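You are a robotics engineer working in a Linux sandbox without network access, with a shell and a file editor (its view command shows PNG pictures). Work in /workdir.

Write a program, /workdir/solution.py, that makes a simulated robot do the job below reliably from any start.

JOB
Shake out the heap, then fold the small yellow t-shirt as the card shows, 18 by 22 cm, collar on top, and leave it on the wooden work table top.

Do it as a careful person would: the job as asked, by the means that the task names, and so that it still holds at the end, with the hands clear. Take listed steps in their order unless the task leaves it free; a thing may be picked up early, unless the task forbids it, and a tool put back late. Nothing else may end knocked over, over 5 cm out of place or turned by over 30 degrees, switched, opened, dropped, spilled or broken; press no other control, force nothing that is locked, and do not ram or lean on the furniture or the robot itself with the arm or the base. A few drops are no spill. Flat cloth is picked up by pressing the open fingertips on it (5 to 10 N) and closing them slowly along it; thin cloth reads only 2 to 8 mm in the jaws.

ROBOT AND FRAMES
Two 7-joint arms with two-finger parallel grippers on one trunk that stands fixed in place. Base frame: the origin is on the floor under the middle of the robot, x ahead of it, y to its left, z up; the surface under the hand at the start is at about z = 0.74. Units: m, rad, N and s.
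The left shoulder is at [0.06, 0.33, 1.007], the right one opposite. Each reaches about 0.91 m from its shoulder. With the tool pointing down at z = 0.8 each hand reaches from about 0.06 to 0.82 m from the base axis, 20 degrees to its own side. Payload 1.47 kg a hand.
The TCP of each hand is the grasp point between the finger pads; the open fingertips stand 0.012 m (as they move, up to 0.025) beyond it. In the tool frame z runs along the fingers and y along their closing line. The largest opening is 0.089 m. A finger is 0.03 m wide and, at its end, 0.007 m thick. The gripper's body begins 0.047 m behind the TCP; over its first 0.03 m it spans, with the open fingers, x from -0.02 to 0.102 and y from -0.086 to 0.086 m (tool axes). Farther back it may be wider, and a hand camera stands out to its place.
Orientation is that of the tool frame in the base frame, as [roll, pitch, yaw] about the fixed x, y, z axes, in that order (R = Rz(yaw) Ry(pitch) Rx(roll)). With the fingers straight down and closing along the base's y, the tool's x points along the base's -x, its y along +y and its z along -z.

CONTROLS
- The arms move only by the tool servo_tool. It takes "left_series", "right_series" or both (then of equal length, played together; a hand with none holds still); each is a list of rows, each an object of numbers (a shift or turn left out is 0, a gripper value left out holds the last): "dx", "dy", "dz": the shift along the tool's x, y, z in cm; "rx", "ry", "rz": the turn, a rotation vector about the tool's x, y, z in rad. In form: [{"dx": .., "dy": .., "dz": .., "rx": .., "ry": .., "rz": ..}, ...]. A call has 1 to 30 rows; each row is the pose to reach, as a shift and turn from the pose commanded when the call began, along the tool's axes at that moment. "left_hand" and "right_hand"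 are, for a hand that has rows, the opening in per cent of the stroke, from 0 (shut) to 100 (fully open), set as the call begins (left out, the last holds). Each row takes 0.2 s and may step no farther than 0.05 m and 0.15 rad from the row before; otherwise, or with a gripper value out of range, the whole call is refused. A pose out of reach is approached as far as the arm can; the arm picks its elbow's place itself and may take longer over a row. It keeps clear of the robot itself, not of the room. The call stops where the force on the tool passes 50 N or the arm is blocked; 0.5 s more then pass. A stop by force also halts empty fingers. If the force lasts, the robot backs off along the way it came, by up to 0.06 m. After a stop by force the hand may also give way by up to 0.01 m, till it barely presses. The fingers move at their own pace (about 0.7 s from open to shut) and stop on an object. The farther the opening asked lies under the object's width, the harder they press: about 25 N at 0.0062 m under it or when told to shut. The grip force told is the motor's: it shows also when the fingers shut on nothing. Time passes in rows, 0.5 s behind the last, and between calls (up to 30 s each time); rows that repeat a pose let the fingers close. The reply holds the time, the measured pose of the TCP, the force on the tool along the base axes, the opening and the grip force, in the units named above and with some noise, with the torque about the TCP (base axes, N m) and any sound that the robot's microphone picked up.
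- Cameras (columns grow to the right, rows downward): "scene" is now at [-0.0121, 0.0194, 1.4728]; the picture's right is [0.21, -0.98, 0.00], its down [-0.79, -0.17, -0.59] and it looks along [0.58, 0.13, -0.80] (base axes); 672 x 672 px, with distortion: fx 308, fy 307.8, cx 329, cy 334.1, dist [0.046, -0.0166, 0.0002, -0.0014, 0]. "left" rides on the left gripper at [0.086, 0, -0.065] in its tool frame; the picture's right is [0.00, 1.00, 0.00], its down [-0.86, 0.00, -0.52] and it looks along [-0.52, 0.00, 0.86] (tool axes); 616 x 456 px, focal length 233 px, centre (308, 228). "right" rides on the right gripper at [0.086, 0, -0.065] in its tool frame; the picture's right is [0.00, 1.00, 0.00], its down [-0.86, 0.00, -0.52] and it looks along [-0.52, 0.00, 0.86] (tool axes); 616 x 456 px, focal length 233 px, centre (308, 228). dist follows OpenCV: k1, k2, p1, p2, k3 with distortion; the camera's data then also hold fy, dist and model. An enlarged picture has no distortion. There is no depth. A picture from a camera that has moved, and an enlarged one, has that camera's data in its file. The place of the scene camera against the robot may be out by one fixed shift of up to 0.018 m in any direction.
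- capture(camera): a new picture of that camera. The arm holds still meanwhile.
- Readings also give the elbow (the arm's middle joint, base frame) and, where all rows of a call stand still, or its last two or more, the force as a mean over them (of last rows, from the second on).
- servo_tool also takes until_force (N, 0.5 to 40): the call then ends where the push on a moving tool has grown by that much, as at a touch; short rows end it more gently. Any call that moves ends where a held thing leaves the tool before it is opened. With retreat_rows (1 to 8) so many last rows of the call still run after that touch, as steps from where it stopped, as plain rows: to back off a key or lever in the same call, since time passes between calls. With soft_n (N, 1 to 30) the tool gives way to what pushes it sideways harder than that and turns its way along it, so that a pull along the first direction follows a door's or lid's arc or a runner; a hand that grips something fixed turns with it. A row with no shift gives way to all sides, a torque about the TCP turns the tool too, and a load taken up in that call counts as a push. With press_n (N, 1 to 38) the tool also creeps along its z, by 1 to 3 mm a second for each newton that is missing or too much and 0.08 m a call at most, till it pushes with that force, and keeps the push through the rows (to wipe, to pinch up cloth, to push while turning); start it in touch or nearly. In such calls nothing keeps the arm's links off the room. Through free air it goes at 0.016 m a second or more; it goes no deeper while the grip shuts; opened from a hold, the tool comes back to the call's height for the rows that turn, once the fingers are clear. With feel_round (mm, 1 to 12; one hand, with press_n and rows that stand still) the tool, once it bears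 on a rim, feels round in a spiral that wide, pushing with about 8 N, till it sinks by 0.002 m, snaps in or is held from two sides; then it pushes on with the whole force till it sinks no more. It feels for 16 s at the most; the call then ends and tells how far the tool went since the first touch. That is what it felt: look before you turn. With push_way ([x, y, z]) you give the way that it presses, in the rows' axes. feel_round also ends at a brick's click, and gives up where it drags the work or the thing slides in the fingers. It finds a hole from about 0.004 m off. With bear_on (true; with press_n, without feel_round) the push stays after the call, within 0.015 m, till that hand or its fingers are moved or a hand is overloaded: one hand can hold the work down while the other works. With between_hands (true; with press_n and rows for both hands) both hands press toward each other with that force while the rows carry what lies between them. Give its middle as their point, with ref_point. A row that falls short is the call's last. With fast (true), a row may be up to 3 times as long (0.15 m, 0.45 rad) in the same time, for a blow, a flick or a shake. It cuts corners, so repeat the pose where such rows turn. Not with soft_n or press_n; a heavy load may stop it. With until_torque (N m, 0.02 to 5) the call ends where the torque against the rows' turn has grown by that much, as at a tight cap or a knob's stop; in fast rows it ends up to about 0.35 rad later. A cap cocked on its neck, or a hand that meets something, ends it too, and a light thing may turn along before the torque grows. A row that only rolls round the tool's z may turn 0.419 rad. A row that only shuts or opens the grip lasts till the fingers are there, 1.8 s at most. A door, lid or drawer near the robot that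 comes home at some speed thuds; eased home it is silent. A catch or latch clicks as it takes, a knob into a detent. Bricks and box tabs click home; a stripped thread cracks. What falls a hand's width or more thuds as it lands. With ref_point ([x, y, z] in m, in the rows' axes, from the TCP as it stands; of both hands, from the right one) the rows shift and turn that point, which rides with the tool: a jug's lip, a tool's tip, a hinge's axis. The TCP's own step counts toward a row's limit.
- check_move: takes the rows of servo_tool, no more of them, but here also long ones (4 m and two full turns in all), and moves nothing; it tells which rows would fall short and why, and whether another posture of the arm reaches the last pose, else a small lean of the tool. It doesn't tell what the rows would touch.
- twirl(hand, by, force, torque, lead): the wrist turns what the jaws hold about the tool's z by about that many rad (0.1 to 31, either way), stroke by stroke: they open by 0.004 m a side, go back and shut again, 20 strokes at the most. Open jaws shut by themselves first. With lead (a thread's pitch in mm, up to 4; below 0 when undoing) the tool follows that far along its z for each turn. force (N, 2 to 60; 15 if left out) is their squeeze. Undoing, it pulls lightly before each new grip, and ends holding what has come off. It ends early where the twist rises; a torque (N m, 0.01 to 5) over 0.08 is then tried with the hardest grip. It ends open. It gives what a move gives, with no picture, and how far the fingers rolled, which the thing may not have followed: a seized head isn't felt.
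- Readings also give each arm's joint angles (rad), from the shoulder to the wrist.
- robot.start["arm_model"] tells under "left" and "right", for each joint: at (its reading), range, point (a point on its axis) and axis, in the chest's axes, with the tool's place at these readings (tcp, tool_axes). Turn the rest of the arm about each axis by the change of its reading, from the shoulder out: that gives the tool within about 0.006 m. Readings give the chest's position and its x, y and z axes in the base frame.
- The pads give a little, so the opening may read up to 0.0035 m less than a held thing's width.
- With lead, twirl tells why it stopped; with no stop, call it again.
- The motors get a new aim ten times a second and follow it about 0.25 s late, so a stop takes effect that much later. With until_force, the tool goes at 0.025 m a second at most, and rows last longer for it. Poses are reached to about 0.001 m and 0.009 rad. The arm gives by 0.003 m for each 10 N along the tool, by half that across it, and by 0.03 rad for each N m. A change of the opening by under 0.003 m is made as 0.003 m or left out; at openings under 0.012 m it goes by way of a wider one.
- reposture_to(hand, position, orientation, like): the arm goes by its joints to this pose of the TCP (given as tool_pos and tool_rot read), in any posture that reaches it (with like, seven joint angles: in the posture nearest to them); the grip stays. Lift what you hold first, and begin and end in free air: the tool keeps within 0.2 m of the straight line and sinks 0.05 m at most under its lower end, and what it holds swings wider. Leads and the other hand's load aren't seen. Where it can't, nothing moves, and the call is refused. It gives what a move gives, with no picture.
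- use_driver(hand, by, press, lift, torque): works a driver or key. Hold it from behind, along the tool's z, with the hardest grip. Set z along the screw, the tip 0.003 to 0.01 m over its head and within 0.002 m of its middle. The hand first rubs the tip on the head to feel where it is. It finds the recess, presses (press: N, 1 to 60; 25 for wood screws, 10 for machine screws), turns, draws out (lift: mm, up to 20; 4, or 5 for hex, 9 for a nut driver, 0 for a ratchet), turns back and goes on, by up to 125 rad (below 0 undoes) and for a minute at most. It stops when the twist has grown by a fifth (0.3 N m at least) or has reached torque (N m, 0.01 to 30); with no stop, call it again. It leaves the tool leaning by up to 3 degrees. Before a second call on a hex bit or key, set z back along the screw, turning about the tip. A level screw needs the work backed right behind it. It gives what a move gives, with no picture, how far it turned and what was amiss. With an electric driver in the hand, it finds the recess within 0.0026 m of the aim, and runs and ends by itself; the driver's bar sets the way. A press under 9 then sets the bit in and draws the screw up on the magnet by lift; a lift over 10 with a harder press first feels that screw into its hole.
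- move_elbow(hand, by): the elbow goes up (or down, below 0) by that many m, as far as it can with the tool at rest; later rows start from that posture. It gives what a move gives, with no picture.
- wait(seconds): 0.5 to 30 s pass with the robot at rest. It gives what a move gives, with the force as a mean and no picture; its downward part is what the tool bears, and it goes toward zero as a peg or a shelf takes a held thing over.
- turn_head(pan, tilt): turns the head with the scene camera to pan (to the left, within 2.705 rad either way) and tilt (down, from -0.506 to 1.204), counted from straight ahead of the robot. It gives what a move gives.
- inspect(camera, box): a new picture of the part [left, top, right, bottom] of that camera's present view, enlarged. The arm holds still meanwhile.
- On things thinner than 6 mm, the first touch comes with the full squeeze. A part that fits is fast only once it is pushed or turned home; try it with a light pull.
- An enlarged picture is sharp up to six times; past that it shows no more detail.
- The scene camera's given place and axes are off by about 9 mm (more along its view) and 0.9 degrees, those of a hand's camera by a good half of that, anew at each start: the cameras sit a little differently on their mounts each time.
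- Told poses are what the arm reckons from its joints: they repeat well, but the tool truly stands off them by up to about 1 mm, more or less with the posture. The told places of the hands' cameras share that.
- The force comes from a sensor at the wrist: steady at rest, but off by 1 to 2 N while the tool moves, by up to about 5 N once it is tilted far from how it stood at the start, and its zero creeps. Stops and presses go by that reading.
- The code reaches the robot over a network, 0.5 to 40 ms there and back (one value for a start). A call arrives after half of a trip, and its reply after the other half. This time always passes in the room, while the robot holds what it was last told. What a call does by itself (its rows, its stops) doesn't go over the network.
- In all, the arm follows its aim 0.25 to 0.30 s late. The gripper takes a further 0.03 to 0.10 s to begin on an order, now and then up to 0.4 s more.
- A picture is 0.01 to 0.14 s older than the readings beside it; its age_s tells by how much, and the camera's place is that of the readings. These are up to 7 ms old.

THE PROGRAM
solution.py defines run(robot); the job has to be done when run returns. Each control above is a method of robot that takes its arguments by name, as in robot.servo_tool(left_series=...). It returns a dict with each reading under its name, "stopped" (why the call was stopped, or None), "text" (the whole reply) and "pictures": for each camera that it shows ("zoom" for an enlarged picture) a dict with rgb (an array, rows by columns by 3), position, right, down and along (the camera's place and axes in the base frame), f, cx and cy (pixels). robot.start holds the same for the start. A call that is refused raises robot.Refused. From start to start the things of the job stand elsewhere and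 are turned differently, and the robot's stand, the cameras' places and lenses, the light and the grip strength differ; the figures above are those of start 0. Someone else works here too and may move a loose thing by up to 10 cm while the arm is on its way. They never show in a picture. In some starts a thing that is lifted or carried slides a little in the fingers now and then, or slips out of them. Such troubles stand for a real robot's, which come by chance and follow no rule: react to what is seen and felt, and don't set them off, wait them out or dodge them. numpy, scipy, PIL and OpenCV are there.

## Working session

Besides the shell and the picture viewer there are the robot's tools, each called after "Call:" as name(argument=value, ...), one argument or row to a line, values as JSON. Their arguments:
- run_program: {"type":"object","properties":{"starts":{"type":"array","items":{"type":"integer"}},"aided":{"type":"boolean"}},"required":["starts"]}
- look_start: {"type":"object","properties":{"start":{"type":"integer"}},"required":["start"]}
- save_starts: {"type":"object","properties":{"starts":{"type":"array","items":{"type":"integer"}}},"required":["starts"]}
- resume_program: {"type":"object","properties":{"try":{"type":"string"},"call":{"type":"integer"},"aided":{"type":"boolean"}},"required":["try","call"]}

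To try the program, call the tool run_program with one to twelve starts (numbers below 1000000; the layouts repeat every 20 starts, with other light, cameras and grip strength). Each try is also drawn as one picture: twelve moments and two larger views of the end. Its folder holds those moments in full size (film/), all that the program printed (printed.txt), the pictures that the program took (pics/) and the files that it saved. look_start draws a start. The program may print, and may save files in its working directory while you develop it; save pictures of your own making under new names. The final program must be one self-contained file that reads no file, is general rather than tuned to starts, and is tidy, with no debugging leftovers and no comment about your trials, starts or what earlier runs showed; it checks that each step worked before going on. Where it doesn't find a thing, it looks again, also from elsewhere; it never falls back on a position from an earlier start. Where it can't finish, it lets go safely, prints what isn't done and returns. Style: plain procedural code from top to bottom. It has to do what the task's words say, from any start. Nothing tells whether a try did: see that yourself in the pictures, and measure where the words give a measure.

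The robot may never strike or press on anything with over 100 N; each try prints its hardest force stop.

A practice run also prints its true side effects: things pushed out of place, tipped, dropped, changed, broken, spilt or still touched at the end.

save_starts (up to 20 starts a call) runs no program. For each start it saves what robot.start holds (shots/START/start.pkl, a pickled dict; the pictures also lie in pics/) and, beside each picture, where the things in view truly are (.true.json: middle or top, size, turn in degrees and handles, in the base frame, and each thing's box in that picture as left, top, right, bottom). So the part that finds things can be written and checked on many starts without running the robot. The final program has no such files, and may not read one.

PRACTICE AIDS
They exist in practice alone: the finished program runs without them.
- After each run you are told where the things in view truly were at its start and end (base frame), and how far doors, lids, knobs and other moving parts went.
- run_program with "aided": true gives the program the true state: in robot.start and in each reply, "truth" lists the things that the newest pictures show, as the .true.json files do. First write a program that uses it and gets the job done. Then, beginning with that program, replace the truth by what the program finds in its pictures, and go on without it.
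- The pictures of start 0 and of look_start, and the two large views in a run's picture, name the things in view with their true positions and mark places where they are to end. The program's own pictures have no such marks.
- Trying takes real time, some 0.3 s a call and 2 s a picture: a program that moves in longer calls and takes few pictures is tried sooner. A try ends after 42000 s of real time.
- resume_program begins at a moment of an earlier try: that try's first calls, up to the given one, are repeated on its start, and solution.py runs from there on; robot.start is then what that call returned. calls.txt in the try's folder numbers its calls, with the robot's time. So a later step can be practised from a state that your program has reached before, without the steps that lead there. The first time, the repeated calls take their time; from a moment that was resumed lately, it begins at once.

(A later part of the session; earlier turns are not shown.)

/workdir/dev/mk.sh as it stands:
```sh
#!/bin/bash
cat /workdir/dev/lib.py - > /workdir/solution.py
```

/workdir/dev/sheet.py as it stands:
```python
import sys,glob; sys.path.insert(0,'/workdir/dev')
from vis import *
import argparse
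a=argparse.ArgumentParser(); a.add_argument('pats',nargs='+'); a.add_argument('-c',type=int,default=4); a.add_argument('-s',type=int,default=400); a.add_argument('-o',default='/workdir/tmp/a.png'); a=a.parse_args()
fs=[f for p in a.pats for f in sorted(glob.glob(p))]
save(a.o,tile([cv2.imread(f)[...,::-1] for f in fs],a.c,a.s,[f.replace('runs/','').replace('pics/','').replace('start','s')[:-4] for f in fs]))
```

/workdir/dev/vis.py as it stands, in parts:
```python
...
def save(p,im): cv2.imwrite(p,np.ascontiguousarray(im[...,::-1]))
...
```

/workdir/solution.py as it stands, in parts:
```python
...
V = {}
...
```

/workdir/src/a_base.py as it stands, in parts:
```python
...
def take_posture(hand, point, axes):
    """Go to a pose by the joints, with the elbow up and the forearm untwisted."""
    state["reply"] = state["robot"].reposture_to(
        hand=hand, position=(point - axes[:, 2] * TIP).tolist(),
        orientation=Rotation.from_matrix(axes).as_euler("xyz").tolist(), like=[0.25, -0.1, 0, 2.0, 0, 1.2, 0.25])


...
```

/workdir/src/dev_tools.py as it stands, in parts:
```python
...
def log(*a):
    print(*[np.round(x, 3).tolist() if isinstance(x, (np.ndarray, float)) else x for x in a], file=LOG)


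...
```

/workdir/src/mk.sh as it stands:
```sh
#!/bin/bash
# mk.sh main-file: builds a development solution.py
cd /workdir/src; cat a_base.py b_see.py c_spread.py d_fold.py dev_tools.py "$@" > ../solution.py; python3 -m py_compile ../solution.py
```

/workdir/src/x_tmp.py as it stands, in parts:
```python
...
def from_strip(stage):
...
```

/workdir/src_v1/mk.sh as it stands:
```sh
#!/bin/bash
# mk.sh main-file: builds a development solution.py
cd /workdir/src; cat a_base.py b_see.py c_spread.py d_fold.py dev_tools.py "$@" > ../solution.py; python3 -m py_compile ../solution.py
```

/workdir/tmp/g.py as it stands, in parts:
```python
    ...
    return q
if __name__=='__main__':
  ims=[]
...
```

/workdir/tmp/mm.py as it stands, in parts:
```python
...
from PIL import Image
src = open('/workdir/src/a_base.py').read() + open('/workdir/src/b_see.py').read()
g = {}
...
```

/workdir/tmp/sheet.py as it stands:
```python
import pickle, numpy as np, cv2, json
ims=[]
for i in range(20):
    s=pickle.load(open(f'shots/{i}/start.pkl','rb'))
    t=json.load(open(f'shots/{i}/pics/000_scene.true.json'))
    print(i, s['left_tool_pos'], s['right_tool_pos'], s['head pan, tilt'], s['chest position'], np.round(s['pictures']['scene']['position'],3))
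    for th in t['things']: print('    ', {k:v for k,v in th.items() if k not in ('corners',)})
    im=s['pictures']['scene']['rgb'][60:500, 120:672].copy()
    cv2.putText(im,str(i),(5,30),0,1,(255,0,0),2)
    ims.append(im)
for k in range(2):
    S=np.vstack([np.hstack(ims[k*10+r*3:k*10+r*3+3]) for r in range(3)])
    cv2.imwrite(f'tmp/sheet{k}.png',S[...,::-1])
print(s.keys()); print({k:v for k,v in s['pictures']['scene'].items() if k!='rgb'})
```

View /workdir/tmp/a.png

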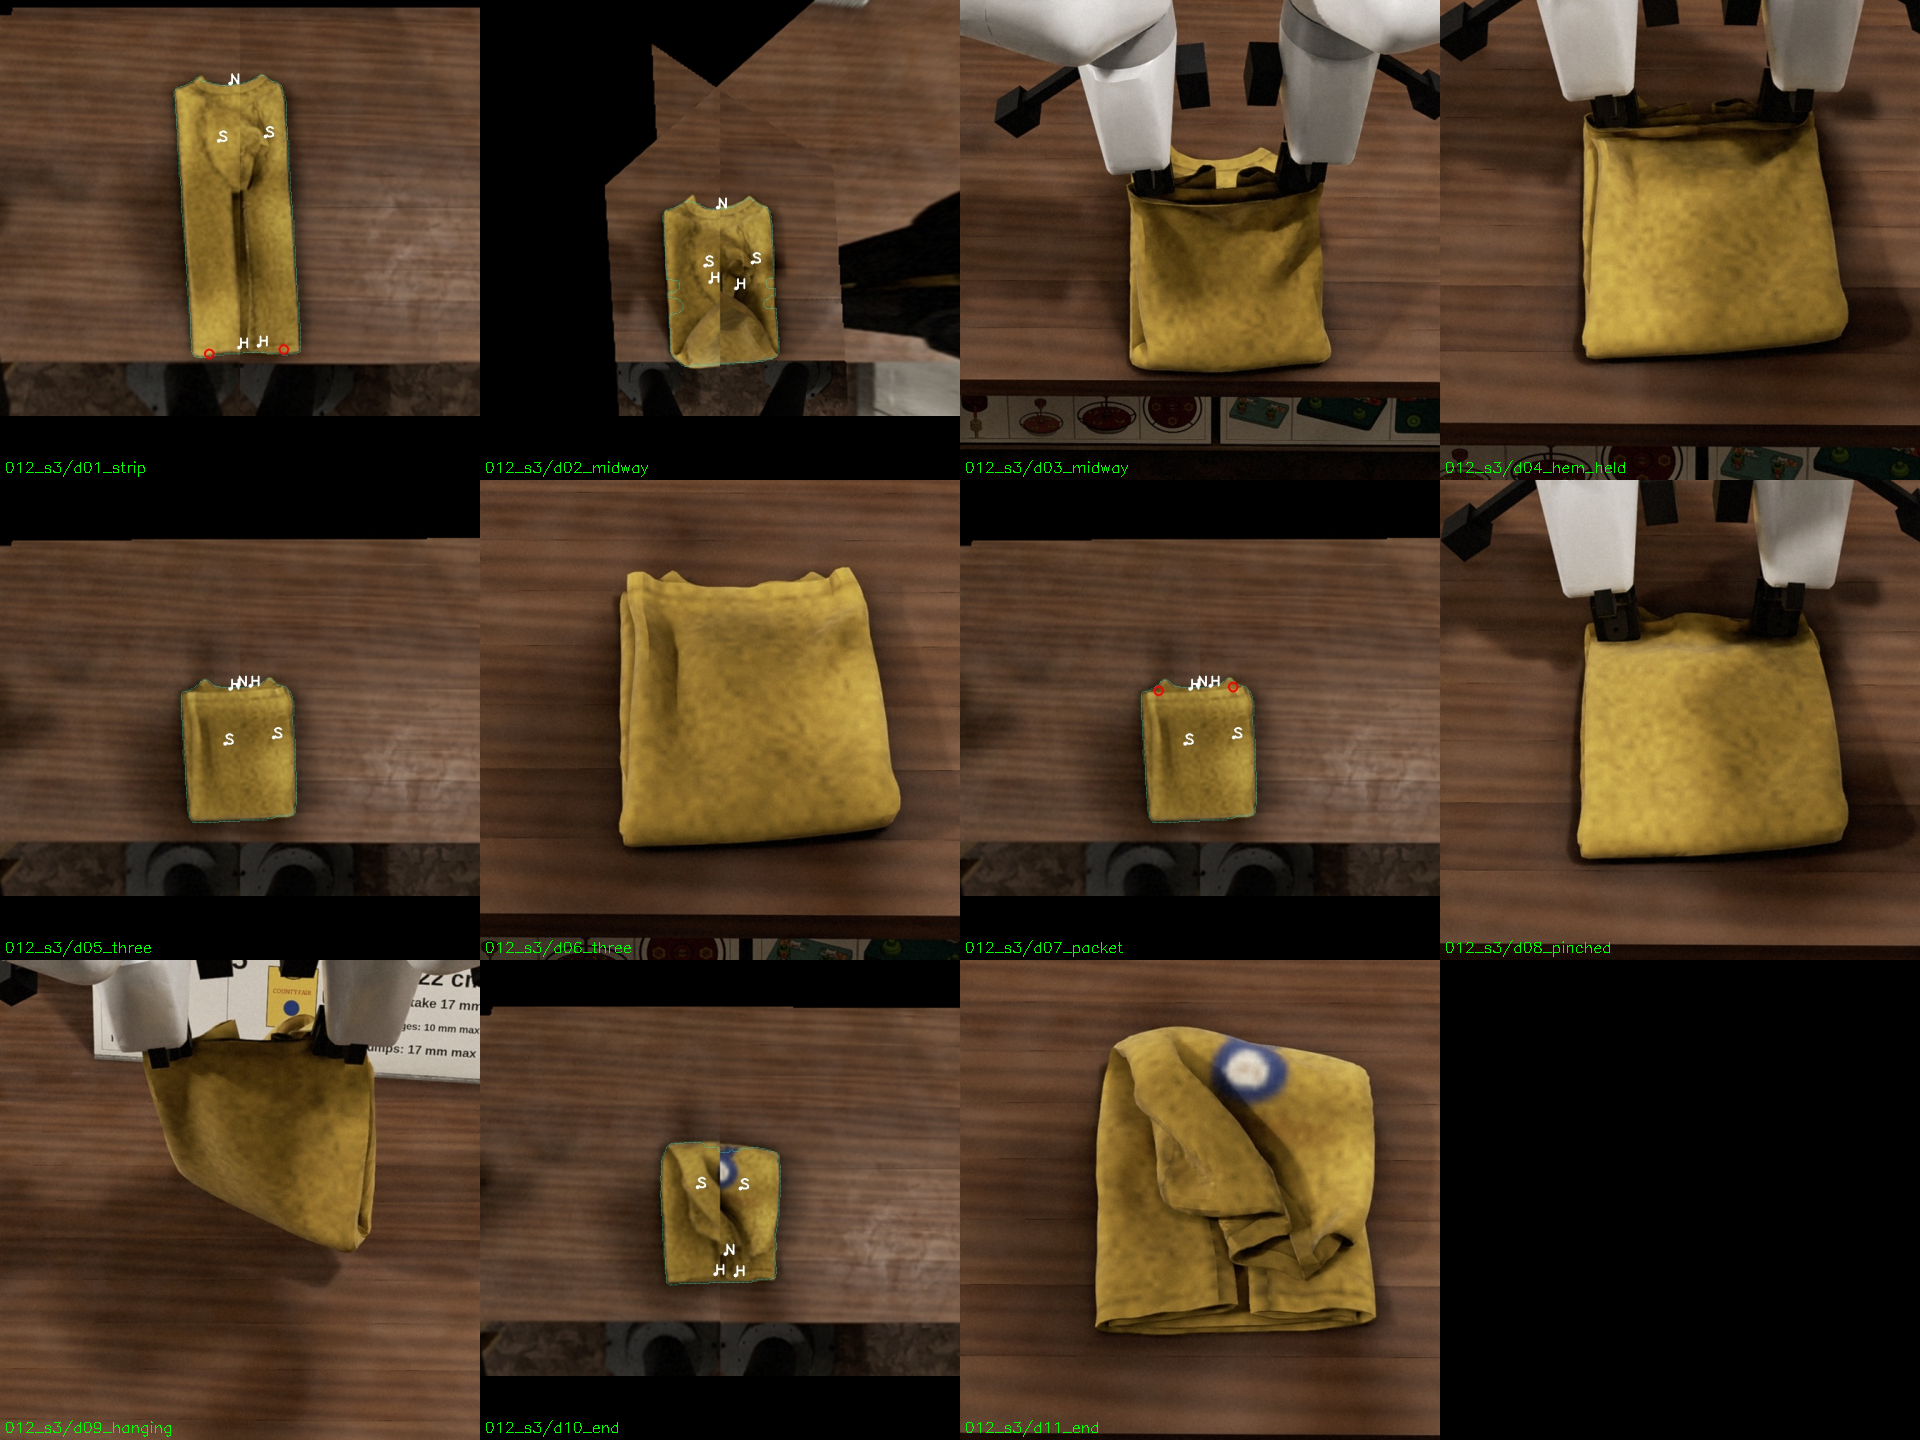

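```bash
cd /workdir; cat > dev/variant.sh <<'E'
#!/bin/bash
# variant.sh "dict args" stage
cd /workdir
sed -e "s/V.update(lenient=True)/V.update(lenient=True, $1)/" -e "s/from_strip(2)$/from_strip($2)/" src/x_foldtest.py > src/x_tmp.py
src/mk.sh x_tmp.py; grep -n "V.update\|  from_strip" solution.py
E
chmod +x dev/variant.sh; dev/variant.sh "deep=0.042, open=50, turn_lean=-0.06, force=10" 3
```

```text
1031:        V.update(lenient=True, deep=0.042, open=50, turn_lean=-0.06, force=10)
1034:        from_strip(3)
```

Call:
resume_program(
  try="012_start3",
  call=152,
  aided=true,
)

```text
start 3: the program ran to its end; ended at 234 s after 20 calls; force stops 0; side effects: none; picture: runs/013_start3/film.png
truly, at the start (base frame, m): wooden work table top top [0.805, -0.105, 0.74], turned -90.0 degrees; small yellow t-shirt middle [0.579, 0.152, 0.774], its own corners (two of the hem, then the upper outer ends) [[0.648, 0.152, 0.742], [0.591, 0.152, 0.741], [0.55, 0.246, 0.741], [0.638, 0.07, 0.745]], the middle of its top edge [0.488, 0.157, 0.741], 21% lying open
truly, at the end (base frame, m): wooden work table top top [0.805, -0.105, 0.74], turned -90.0 degrees; small yellow t-shirt middle [0.557, 0.005, 0.755], its own corners (two of the hem, then the upper outer ends) [[0.448, -0.027, 0.75], [0.451, 0.001, 0.753], [0.546, -0.054, 0.749], [0.548, 0.029, 0.759]], the middle of its top edge [0.467, -0.005, 0.753], 24% lying open
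```

```bash
cd /workdir; dev/variant.sh "deep=0.030, open=45, turn_lean=-0.16, force=10" 3
```

```text
1031:        V.update(lenient=True, deep=0.030, open=45, turn_lean=-0.16, force=10)
1034:        from_strip(3)
```

Call:
resume_program(
  try="012_start3",
  call=152,
  aided=true,
)

```text
start 3: the program ran to its end; ended at 232 s after 20 calls; force stops 0; side effects: none; picture: runs/014_start3/film.png
truly, at the start (base frame, m): wooden work table top top [0.805, -0.105, 0.74], turned -90.0 degrees; small yellow t-shirt middle [0.579, 0.152, 0.774], its own corners (two of the hem, then the upper outer ends) [[0.648, 0.152, 0.742], [0.591, 0.152, 0.741], [0.55, 0.246, 0.741], [0.638, 0.07, 0.745]], the middle of its top edge [0.488, 0.157, 0.741], 21% lying open
truly, at the end (base frame, m): wooden work table top top [0.805, -0.105, 0.74], turned -90.0 degrees; small yellow t-shirt middle [0.576, 0.004, 0.756], its own corners (two of the hem, then the upper outer ends) [[0.468, -0.024, 0.752], [0.466, 0.008, 0.754], [0.579, -0.049, 0.748], [0.573, 0.034, 0.764]], the middle of its top edge [0.486, 0.003, 0.751], 25% lying open
```

```bash
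cd /workdir; for d in runs/013* runs/014*; do echo $d; grep -v " Q \[\|servo" $d/log.txt | cut -c1-200 | tail -22; done; python3 dev/sheet.py "runs/01[34]*/d0[4-7]*.jpg" -c 4 -s 480
```

```text
runs/013_start3
   near [0.004, 0.003, 0.0, -0.001, 0.0, 0.001, -0.001, -0.001, 0.003]
   far [0.211, 0.222, 0.219, 0.214, 0.213, 0.214, 0.225, 0.224, 0.211]
   widths [0.174, 0.18] length 0.228
  pressed t 219.2 | l [0.623, 0.064, 0.746] F [0.1, 1.3, 4.3] w 0.0448 | r [0.629, -0.051, 0.746] F [-3.6, -0.3, 9.7] w 0.0448
     T H [[0.649, -0.017, 0.745], [0.65, 0.016, 0.744]] S [[0.574, -0.051, 0.75], [0.564, 0.024, 0.752]] N [0.653, 0.004, 0.742] open 0.24 top 0.774 {}
  closed t 221.5 | l [0.624, 0.061, 0.749] F [-2.2, -0.6, 10.5] w 0.0097 | r [0.631, -0.05, 0.749] F [-0.8, 1.2, 8.7] w 0.0076
     T H [[0.633, -0.019, 0.744], [0.651, 0.019, 0.752]] S [[0.588, -0.05, 0.752], [0.577, 0.023, 0.752]] N [0.645, 0.004, 0.746] open 0.22 top 0.778 {}
  hanging t 224.3 | l [0.713, 0.072, 0.983] F [0.6, -1.3, -0.2] w 0.0087 | r [0.721, -0.049, 0.982] F [0.1, 1.7, -0.8] w 0.0068
     T H [[0.725, -0.017, 0.979], [0.734, 0.025, 0.986]] S [[0.714, -0.043, 0.929], [0.709, 0.034, 0.926]] N [0.736, 0.008, 0.978] open 0.09 top 1.009 {}
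  turned t 227.0 | l [0.494, 0.058, 0.762] F [1.2, -1.2, 1.0] w 0.0087 | r [0.501, -0.059, 0.762] F [0.3, 1.5, -0.2] w 0.0068
     T H [[0.505, -0.027, 0.762], [0.51, 0.014, 0.778]] S [[0.544, -0.054, 0.748], [0.547, 0.028, 0.758]] N [0.511, -0.003, 0.77] open 0.19 top 0.79 {}
  released t 229.1 | l [0.441, 0.06, 0.849] F [0.7, 0.2, 0.0] w 0.0488 | r [0.449, -0.067, 0.848] F [0.5, 0.4, -0.1] w 0.0492
     T H [[0.448, -0.027, 0.75], [0.451, 0.001, 0.753]] S [[0.546, -0.054, 0.749], [0.548, 0.029, 0.759]] N [0.467, -0.005, 0.753] open 0.24 top 0.784 {}
look t 233.5 | l [0.56, 0.15, 1.101] F [0.6, 0.0, -0.2] w 0.0887 | r [0.56, -0.151, 1.1] F [-0.1, 0.4, -0.1] w 0.0887
     T H [[0.448, -0.027, 0.75], [0.451, 0.001, 0.753]] S [[0.546, -0.054, 0.749], [0.548, 0.029, 0.759]] N [0.467, -0.005, 0.753] open 0.24 top 0.784 {}
## end frame [0.439, -0.009] 0.139
   L [0.081, 0.085, 0.086, 0.088, 0.087, 0.087, 0.087, 0.086, 0.087, 0.089, 0.046]
   R [-0.082, -0.087, -0.088, -0.086, -0.085, -0.084, -0.087, -0.088, -0.091, -0.091, -0.081]
   near [0.001, -0.004, -0.003, -0.001, 0.0, 0.001, 0.001, 0.004, 0.011]
   far [0.209, 0.21, 0.211, 0.21, 0.21, 0.209, 0.208, 0.208, 0.207]
   widths [0.172, 0.176] length 0.211 print 565
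end 13:00:08
runs/014_start3
   near [0.004, 0.003, -0.0, -0.001, 0.0, 0.001, 0.0, -0.001, 0.0]
   far [0.21, 0.219, 0.218, 0.214, 0.213, 0.214, 0.225, 0.223, 0.211]
   widths [0.175, 0.18] length 0.227
  pressed t 218.6 | l [0.634, 0.065, 0.745] F [0.4, 1.1, 3.9] w 0.0395 | r [0.641, -0.052, 0.746] F [0.3, -0.5, 6.7] w 0.0405
     T H [[0.654, -0.016, 0.745], [0.649, 0.017, 0.744]] S [[0.572, -0.052, 0.756], [0.563, 0.024, 0.753]] N [0.654, 0.005, 0.742] open 0.25 top 0.774 {}
  closed t 220.1 | l [0.634, 0.063, 0.747] F [-2.6, 1.1, 11.2] w 0.0068 | r [0.64, -0.05, 0.748] F [-2.6, 0.0, 11.6] w 0.0055
     T H [[0.652, -0.02, 0.751], [0.656, 0.022, 0.745]] S [[0.584, -0.05, 0.755], [0.574, 0.024, 0.753]] N [0.661, 0.009, 0.743] open 0.23 top 0.776 {}
  hanging t 222.8 | l [0.713, 0.071, 0.984] F [0.8, 0.0, -0.3] w 0.0061 | r [0.72, -0.048, 0.982] F [0.1, 0.6, -0.4] w 0.0044
     T H [[0.729, -0.017, 0.989], [0.735, 0.034, 0.994]] S [[0.719, -0.04, 0.908], [0.719, 0.039, 0.905]] N [0.743, 0.02, 0.984] open 0.08 top 1.005 {}
  turned t 225.8 | l [0.495, 0.057, 0.761] F [1.4, 0.2, 0.7] w 0.0061 | r [0.5, -0.06, 0.762] F [0.2, 0.4, 0.0] w 0.0044
     T H [[0.508, -0.029, 0.77], [0.513, 0.02, 0.778]] S [[0.576, -0.049, 0.748], [0.569, 0.034, 0.764]] N [0.514, 0.008, 0.775] open 0.21 top 0.787 {}
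  released t 227.8 | l [0.442, 0.06, 0.847] F [0.9, -0.2, -0.1] w 0.0492 | r [0.448, -0.068, 0.848] F [0.3, 0.3, 0.0] w 0.0488
     T H [[0.468, -0.024, 0.752], [0.466, 0.008, 0.754]] S [[0.579, -0.049, 0.748], [0.573, 0.034, 0.764]] N [0.486, 0.003, 0.751] open 0.25 top 0.786 {}
look t 231.8 | l [0.56, 0.15, 1.1] F [0.7, -0.2, -0.2] w 0.0887 | r [0.56, -0.15, 1.101] F [0.2, 0.3, -0.8] w 0.0887
     T H [[0.468, -0.024, 0.752], [0.466, 0.008, 0.754]] S [[0.579, -0.049, 0.748], [0.573, 0.034, 0.764]] N [0.486, 0.003, 0.751] open 0.25 top 0.786 {}
## end frame [0.46, -0.001] 0.048
   L [0.088, 0.087, 0.088, 0.089, 0.09, 0.089, 0.09, 0.091, 0.092, 0.087, -0.042]
   R [-0.088, -0.089, -0.09, -0.087, -0.088, -0.089, -0.09, -0.091, -0.094, -0.087, -0.078]
   near [-0.001, -0.002, -0.003, -0.002, 0.001, 0.0, 0.001, 0.002, 0.003]
   far [0.208, 0.213, 0.209, 0.207, 0.204, 0.201, 0.197, 0.194, 0.191]
   widths [0.174, 0.185] length 0.213 print 581
end 13:09:56
```

View /workdir/tmp/a.png

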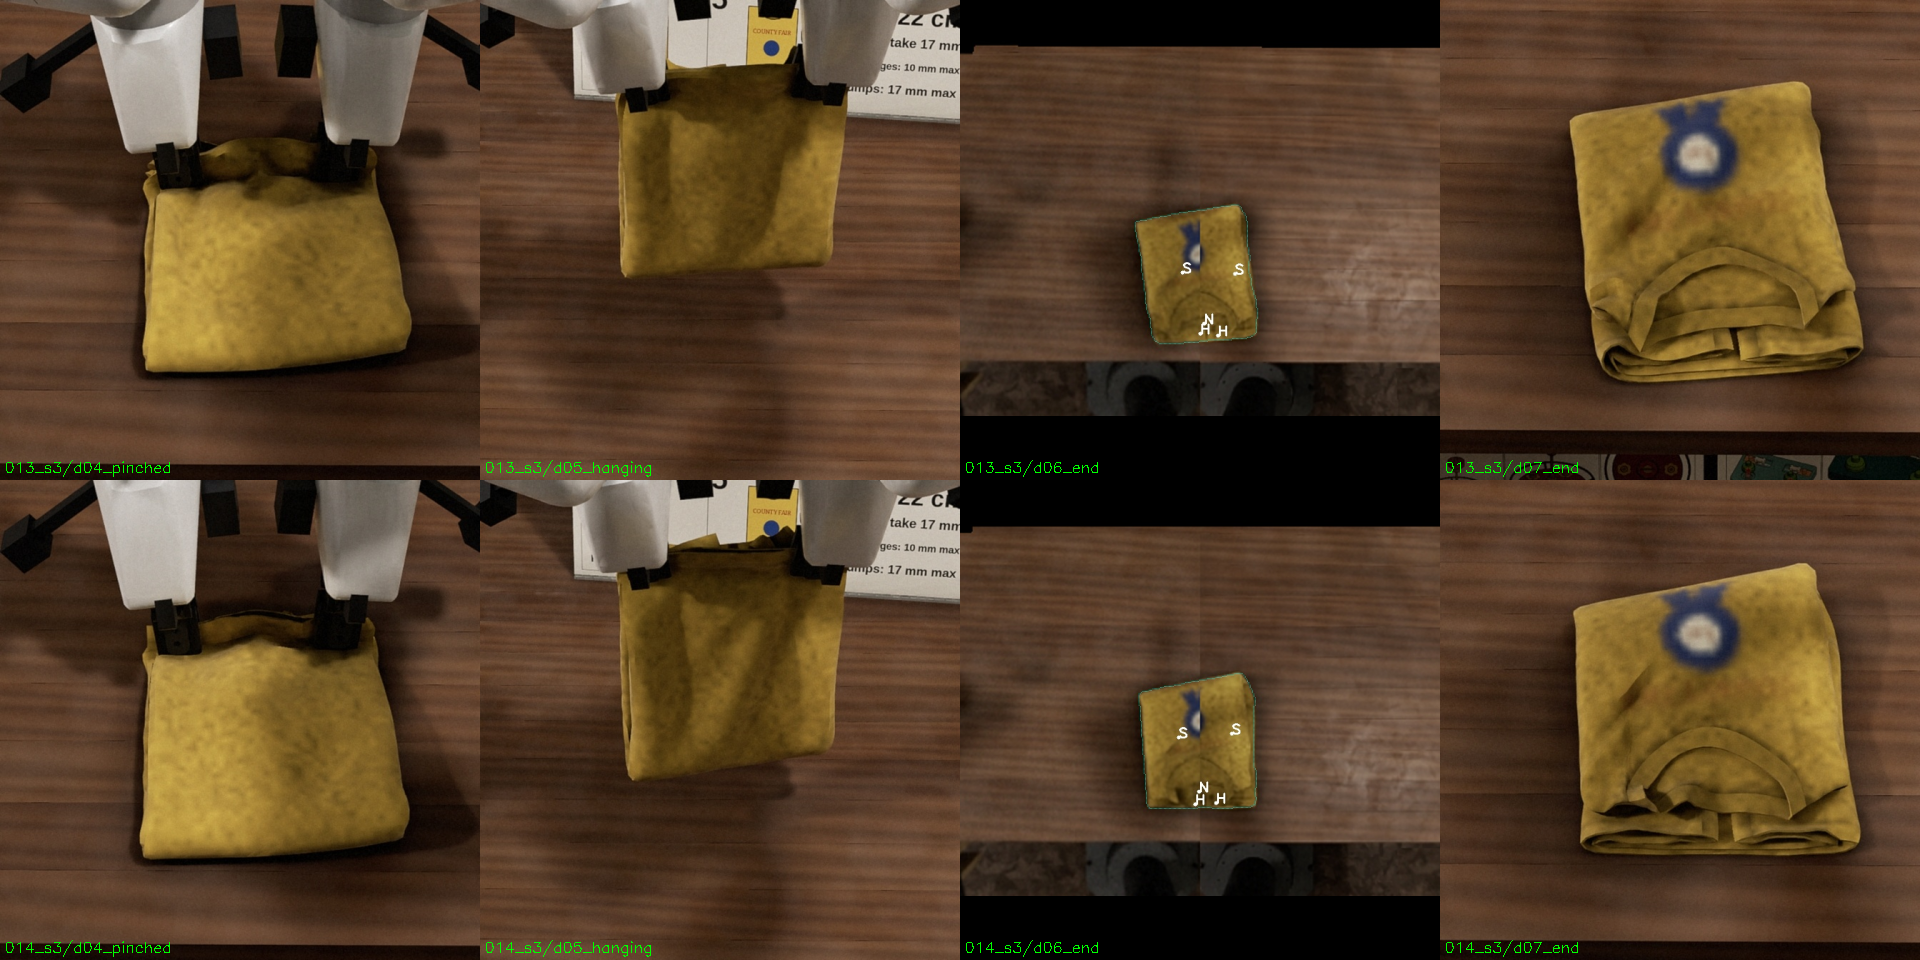

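```bash
cd /workdir; cat > dev/stereo.py <<'E'
"""stereo.py run left_no right_no ... : height maps from the two hand cameras"""
import sys, json, glob, re, numpy as np, cv2
from PIL import Image
from scipy.spatial.transform import Rotation
src = open('/workdir/src/a_base.py').read() + open('/workdir/src/b_see.py').read()
g = {}; exec(src, g); g['log'] = lambda *a: None
def load(f, err):
    p = json.load(open(f[:-4] + '.json')); p = {k: np.array(v) if isinstance(v, list) else v for k, v in p.items()}
    p['rgb'] = np.array(Image.open(f).convert('RGB'))
    axes = np.stack([p['right'], p['down'], p['along']], 1)
    p['position'] = p['position'] + axes @ err[:3]
    p['right'], p['down'], p['along'] = (axes @ Rotation.from_rotvec(err[3:]).as_matrix()).T
    return p
def heights(pl, pr, centre, half=0.15):
    xs = np.arange(centre[0] + half, centre[0] - half, -0.001); ys = np.arange(centre[1] + half, centre[1] - half, -0.001)
    G = np.stack(np.meshgrid(xs, ys, indexing='ij'), -1)
    hs = np.arange(-0.006, 0.06, 0.001); costs = []; ims = []
    for h in hs:
        v = []
        for p in (pl, pr):
            px = g['project'](p, np.dstack([G, np.full(G.shape[:2], 0.74 + h)])).astype(np.float32)
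            rgb = cv2.remap(p['rgb'], px[..., 0], px[..., 1], cv2.INTER_CUBIC)
            a = np.log(rgb.astype(np.float32)[..., :2].sum(-1) + 10)
            a = cv2.GaussianBlur(a, (0, 0), 1.2) - cv2.GaussianBlur(a, (0, 0), 6)
            v.append(a)
        ims.append(rgb)
        B = lambda x: cv2.GaussianBlur(x, (0, 0), 8)
        costs.append(B(v[0] * v[1]) / np.sqrt(B(v[0] ** 2) * B(v[1] ** 2)))
    costs = np.array(costs); k = costs.argmax(0)
    return hs[k], costs.max(0), np.take_along_axis(np.array(ims), k[None, ..., None], 0)[0]
if __name__ == '__main__':
    out = []
    E = {'left': np.array([-1.398, -1.054, 9.753, 1.081, -1.505, -4.065]) / 1000, 'right': np.array([4.373, -3.739, -4.588, 0.329, 1.596, 1.496]) / 1000}
    for a in sys.argv[1:]:
        run, k, x = a.split(':')
        L = sorted(glob.glob(f'/workdir/runs/{run}/pics/*_left.png'))[int(k)]; R = sorted(glob.glob(f'/workdir/runs/{run}/pics/*_right.png'))[int(k)]
        h, c, im = heights(load(L, E['left']), load(R, E['right']), (float(x), 0))
        col = cv2.applyColorMap(np.clip(h / 0.05 * 255, 0, 255).astype(np.uint8), cv2.COLORMAP_TURBO)[..., ::-1]
        col = cv2.resize(col, None, fx=1.6, fy=1.6); im = cv2.resize(im, None, fx=1.6, fy=1.6)
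        for i in range(20, 300, 22):
            for j in range(30, 290, 24):
                if c[i, j] > 0.5: cv2.putText(col, '%d' % round(h[i, j] * 1000), (int(j * 1.6) - 8, int(i * 1.6) + 4), 0, 0.42, (255, 255, 255), 1)
        cv2.putText(im, a, (4, 16), 0, 0.5, (255, 255, 255), 1)
        out.append(np.vstack([im, col]))
    Image.fromarray(np.hstack(out)).save('/workdir/tmp/a.png')
E
python3 dev/stereo.py 013_start3:0:0.55 013_start3:-1:0.55 014_start3:-1:0.57 011_start3:-1:0.59; ls runs/013_start3/pics
```

```text
187_scene.json
187_scene.png
190_left.json
190_left.png
191_right.json
191_right.png
192_zoom.json
192_zoom.png
197_zoom.json
197_zoom.png
200_zoom.json
200_zoom.png
205_left.json
205_left.png
206_right.json
206_right.png
207_zoom.json
207_zoom.png
```

View /workdir/tmp/a.png

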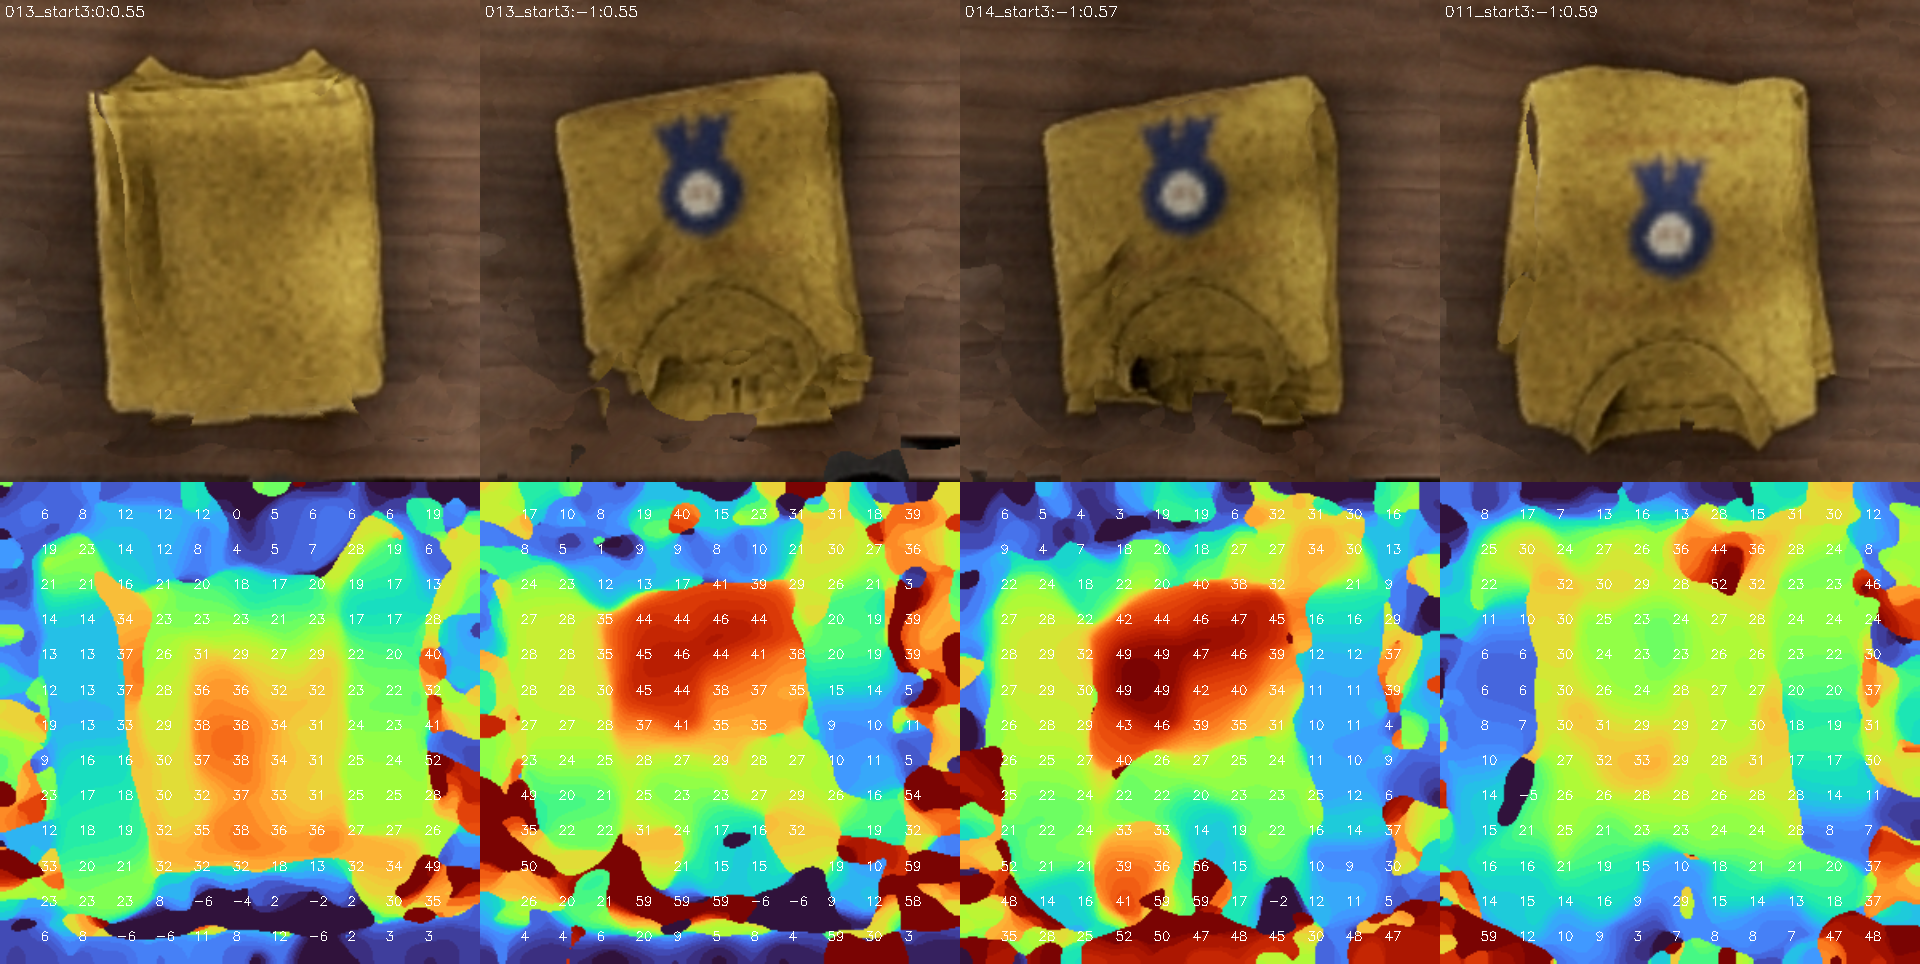

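View /workdir/runs/013_start3/d07_end.jpg

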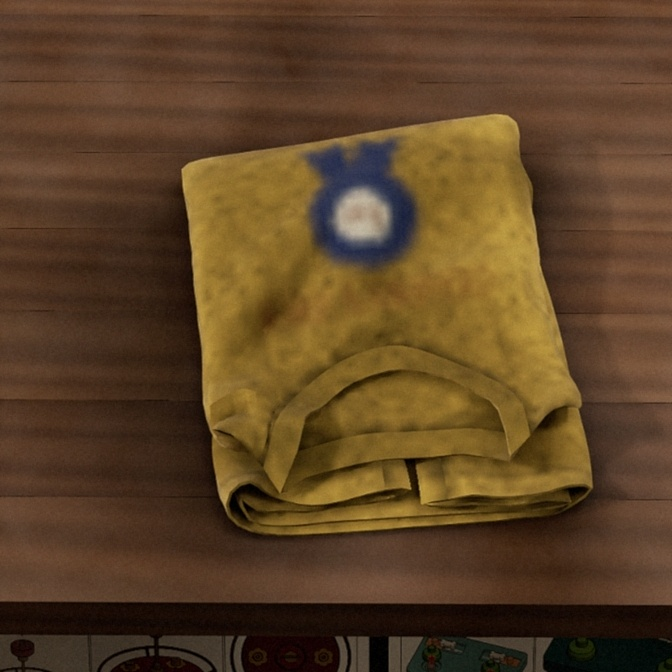

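```bash
cd /workdir; dev/variant.sh "short=0.030, deep=0.048, open=50, turn_lean=-0.1, force=10" 2
```

```text
1031:        V.update(lenient=True, short=0.030, deep=0.048, open=50, turn_lean=-0.1, force=10)
1034:        from_strip(2)
```

Call:
resume_program(
  try="009_start3",
  call=134,
  aided=true,
)

```text
start 3: the program ran to its end; ended at 230 s after 35 calls; force stops 0; side effects: none; picture: runs/015_start3/film.png
truly, at the start (base frame, m): wooden work table top top [0.805, -0.105, 0.74], turned -90.0 degrees; small yellow t-shirt middle [0.579, 0.152, 0.774], its own corners (two of the hem, then the upper outer ends) [[0.648, 0.152, 0.742], [0.591, 0.152, 0.741], [0.55, 0.246, 0.741], [0.638, 0.07, 0.745]], the middle of its top edge [0.488, 0.157, 0.741], 21% lying open
truly, at the end (base frame, m): wooden work table top top [0.805, -0.105, 0.74], turned -90.0 degrees; small yellow t-shirt middle [0.555, 0.005, 0.756], its own corners (two of the hem, then the upper outer ends) [[0.453, -0.03, 0.753], [0.464, 0.026, 0.759], [0.538, -0.057, 0.748], [0.539, 0.028, 0.76]], the middle of its top edge [0.461, -0.003, 0.755], 25% lying open
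```

```bash
cd /workdir; d=$(ls -d runs/015*); grep -v " Q \[\|servo" $d/log.txt | cut -c1-200 | tail -32; python3 dev/stereo.py 015_start3:-2:0.55 015_start3:-1:0.56; cp tmp/a.png tmp/b.png; python3 dev/sheet.py "$d/d0[689]*.jpg" "$d/d11*.jpg" -c 2 -s 480; python3 -c "
from PIL import Image
a=Image.open('tmp/a.png');b=Image.open('tmp/b.png');o=Image.new('RGB',(1920,960));o.paste(a,(0,0));o.paste(b,(960,0));o.save('tmp/a.png')"
```

```text
   collar seen 0.25 hem -0.003 edge -0.015
  folded t 203.7 | l [0.61, 0.062, 0.772] F [0.3, 0.2, 0.2] w 0.0032 | r [0.617, -0.056, 0.771] F [-0.4, 0.5, 0.1] w 0.0032
     T H [[0.622, -0.019, 0.778], [0.62, 0.039, 0.751]] S [[0.572, -0.052, 0.755], [0.562, 0.026, 0.752]] N [0.653, 0.007, 0.742] open 0.26 top 0.782 {}
  released t 206.5 | l [0.645, 0.069, 0.86] F [0.4, 0.2, 0.0] w 0.0401 | r [0.653, -0.057, 0.86] F [-0.1, 0.2, 0.0] w 0.0401
     T H [[0.636, -0.018, 0.746], [0.62, 0.039, 0.749]] S [[0.571, -0.052, 0.756], [0.562, 0.026, 0.753]] N [0.652, 0.007, 0.742] open 0.26 top 0.776 {}
look t 209.9 | l [0.54, 0.151, 1.1] F [0.6, 0.0, -0.2] w 0.0883 | r [0.54, -0.15, 1.1] F [-0.1, 0.4, 0.1] w 0.0883
     T H [[0.636, -0.018, 0.746], [0.62, 0.039, 0.749]] S [[0.571, -0.052, 0.756], [0.562, 0.026, 0.753]] N [0.652, 0.007, 0.742] open 0.26 top 0.776 {}
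## three frame [0.432, -0.003] 0.054
   L [0.088, 0.089, 0.089, 0.088, 0.089, 0.088, 0.089, 0.09, 0.089, 0.09, 0.089]
   R [-0.089, -0.088, -0.089, -0.09, -0.089, -0.09, -0.089, -0.088, -0.089, -0.09, -0.085]
   near [0.003, 0.0, 0.001, 0.0, -0.001, 0.0, -0.001, -0.002, 0.001]
   far [0.215, 0.228, 0.227, 0.22, 0.22, 0.223, 0.228, 0.227, 0.218]
   widths [0.177, 0.18] length 0.233
  pressed t 216.0 | l [0.613, 0.064, 0.746] F [0.1, 0.7, 3.9] w 0.0452 | r [0.62, -0.051, 0.746] F [-1.1, -1.3, 7.7] w 0.0452
     T H [[0.636, -0.018, 0.746], [0.62, 0.039, 0.748]] S [[0.572, -0.05, 0.748], [0.562, 0.026, 0.751]] N [0.653, 0.007, 0.742] open 0.26 top 0.775 {}
  closed t 218.6 | l [0.613, 0.062, 0.747] F [-2.0, 0.1, 10.3] w 0.0065 | r [0.62, -0.049, 0.748] F [-1.1, 0.1, 9.5] w 0.0076
     T H [[0.621, -0.017, 0.745], [0.619, 0.04, 0.757]] S [[0.584, -0.049, 0.752], [0.574, 0.025, 0.751]] N [0.659, 0.007, 0.743] open 0.24 top 0.782 {}
  hanging t 221.5 | l [0.711, 0.073, 0.982] F [0.7, -0.3, -0.6] w 0.0061 | r [0.716, -0.047, 0.982] F [0.4, 0.9, -0.1] w 0.0068
     T H [[0.719, -0.015, 0.978], [0.713, 0.051, 0.993]] S [[0.711, -0.041, 0.936], [0.717, 0.039, 0.931]] N [0.745, 0.015, 1.001] open 0.08 top 1.018 {}
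  turned t 224.3 | l [0.491, 0.058, 0.762] F [1.0, 0.0, 0.1] w 0.0061 | r [0.496, -0.06, 0.763] F [0.0, 0.5, 0.2] w 0.0068
     T H [[0.499, -0.028, 0.762], [0.493, 0.035, 0.774]] S [[0.536, -0.056, 0.747], [0.538, 0.028, 0.757]] N [0.512, 0.001, 0.793] open 0.2 top 0.808 {}
  released t 226.4 | l [0.438, 0.06, 0.848] F [0.8, 0.2, -0.2] w 0.0488 | r [0.445, -0.067, 0.849] F [0.4, 0.5, -0.3] w 0.0485
     T H [[0.453, -0.03, 0.753], [0.464, 0.026, 0.759]] S [[0.538, -0.057, 0.748], [0.539, 0.028, 0.76]] N [0.461, -0.003, 0.755] open 0.25 top 0.784 {}
look t 229.6 | l [0.56, 0.149, 1.1] F [0.7, -0.2, -0.2] w 0.0887 | r [0.561, -0.15, 1.1] F [-0.1, 0.2, -0.2] w 0.0883
     T H [[0.453, -0.03, 0.753], [0.464, 0.026, 0.759]] S [[0.538, -0.057, 0.748], [0.539, 0.028, 0.76]] N [0.461, -0.003, 0.755] open 0.25 top 0.784 {}
## end frame [0.443, -0.007] 0.116
   L [0.085, 0.089, 0.089, 0.088, 0.088, 0.088, 0.089, 0.089, 0.09, 0.09, nan]
   R [-0.084, -0.089, -0.089, -0.085, -0.087, -0.088, -0.088, -0.091, -0.091, -0.087, nan]
   near [-0.001, -0.002, -0.004, -0.004, -0.002, 0.001, 0.003, 0.003, 0.005]
   far [0.203, 0.205, 0.205, 0.206, 0.206, 0.206, 0.207, 0.205, 0.203]
   widths [0.175, 0.18] length 0.207 print 551
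end 13:28:51
```

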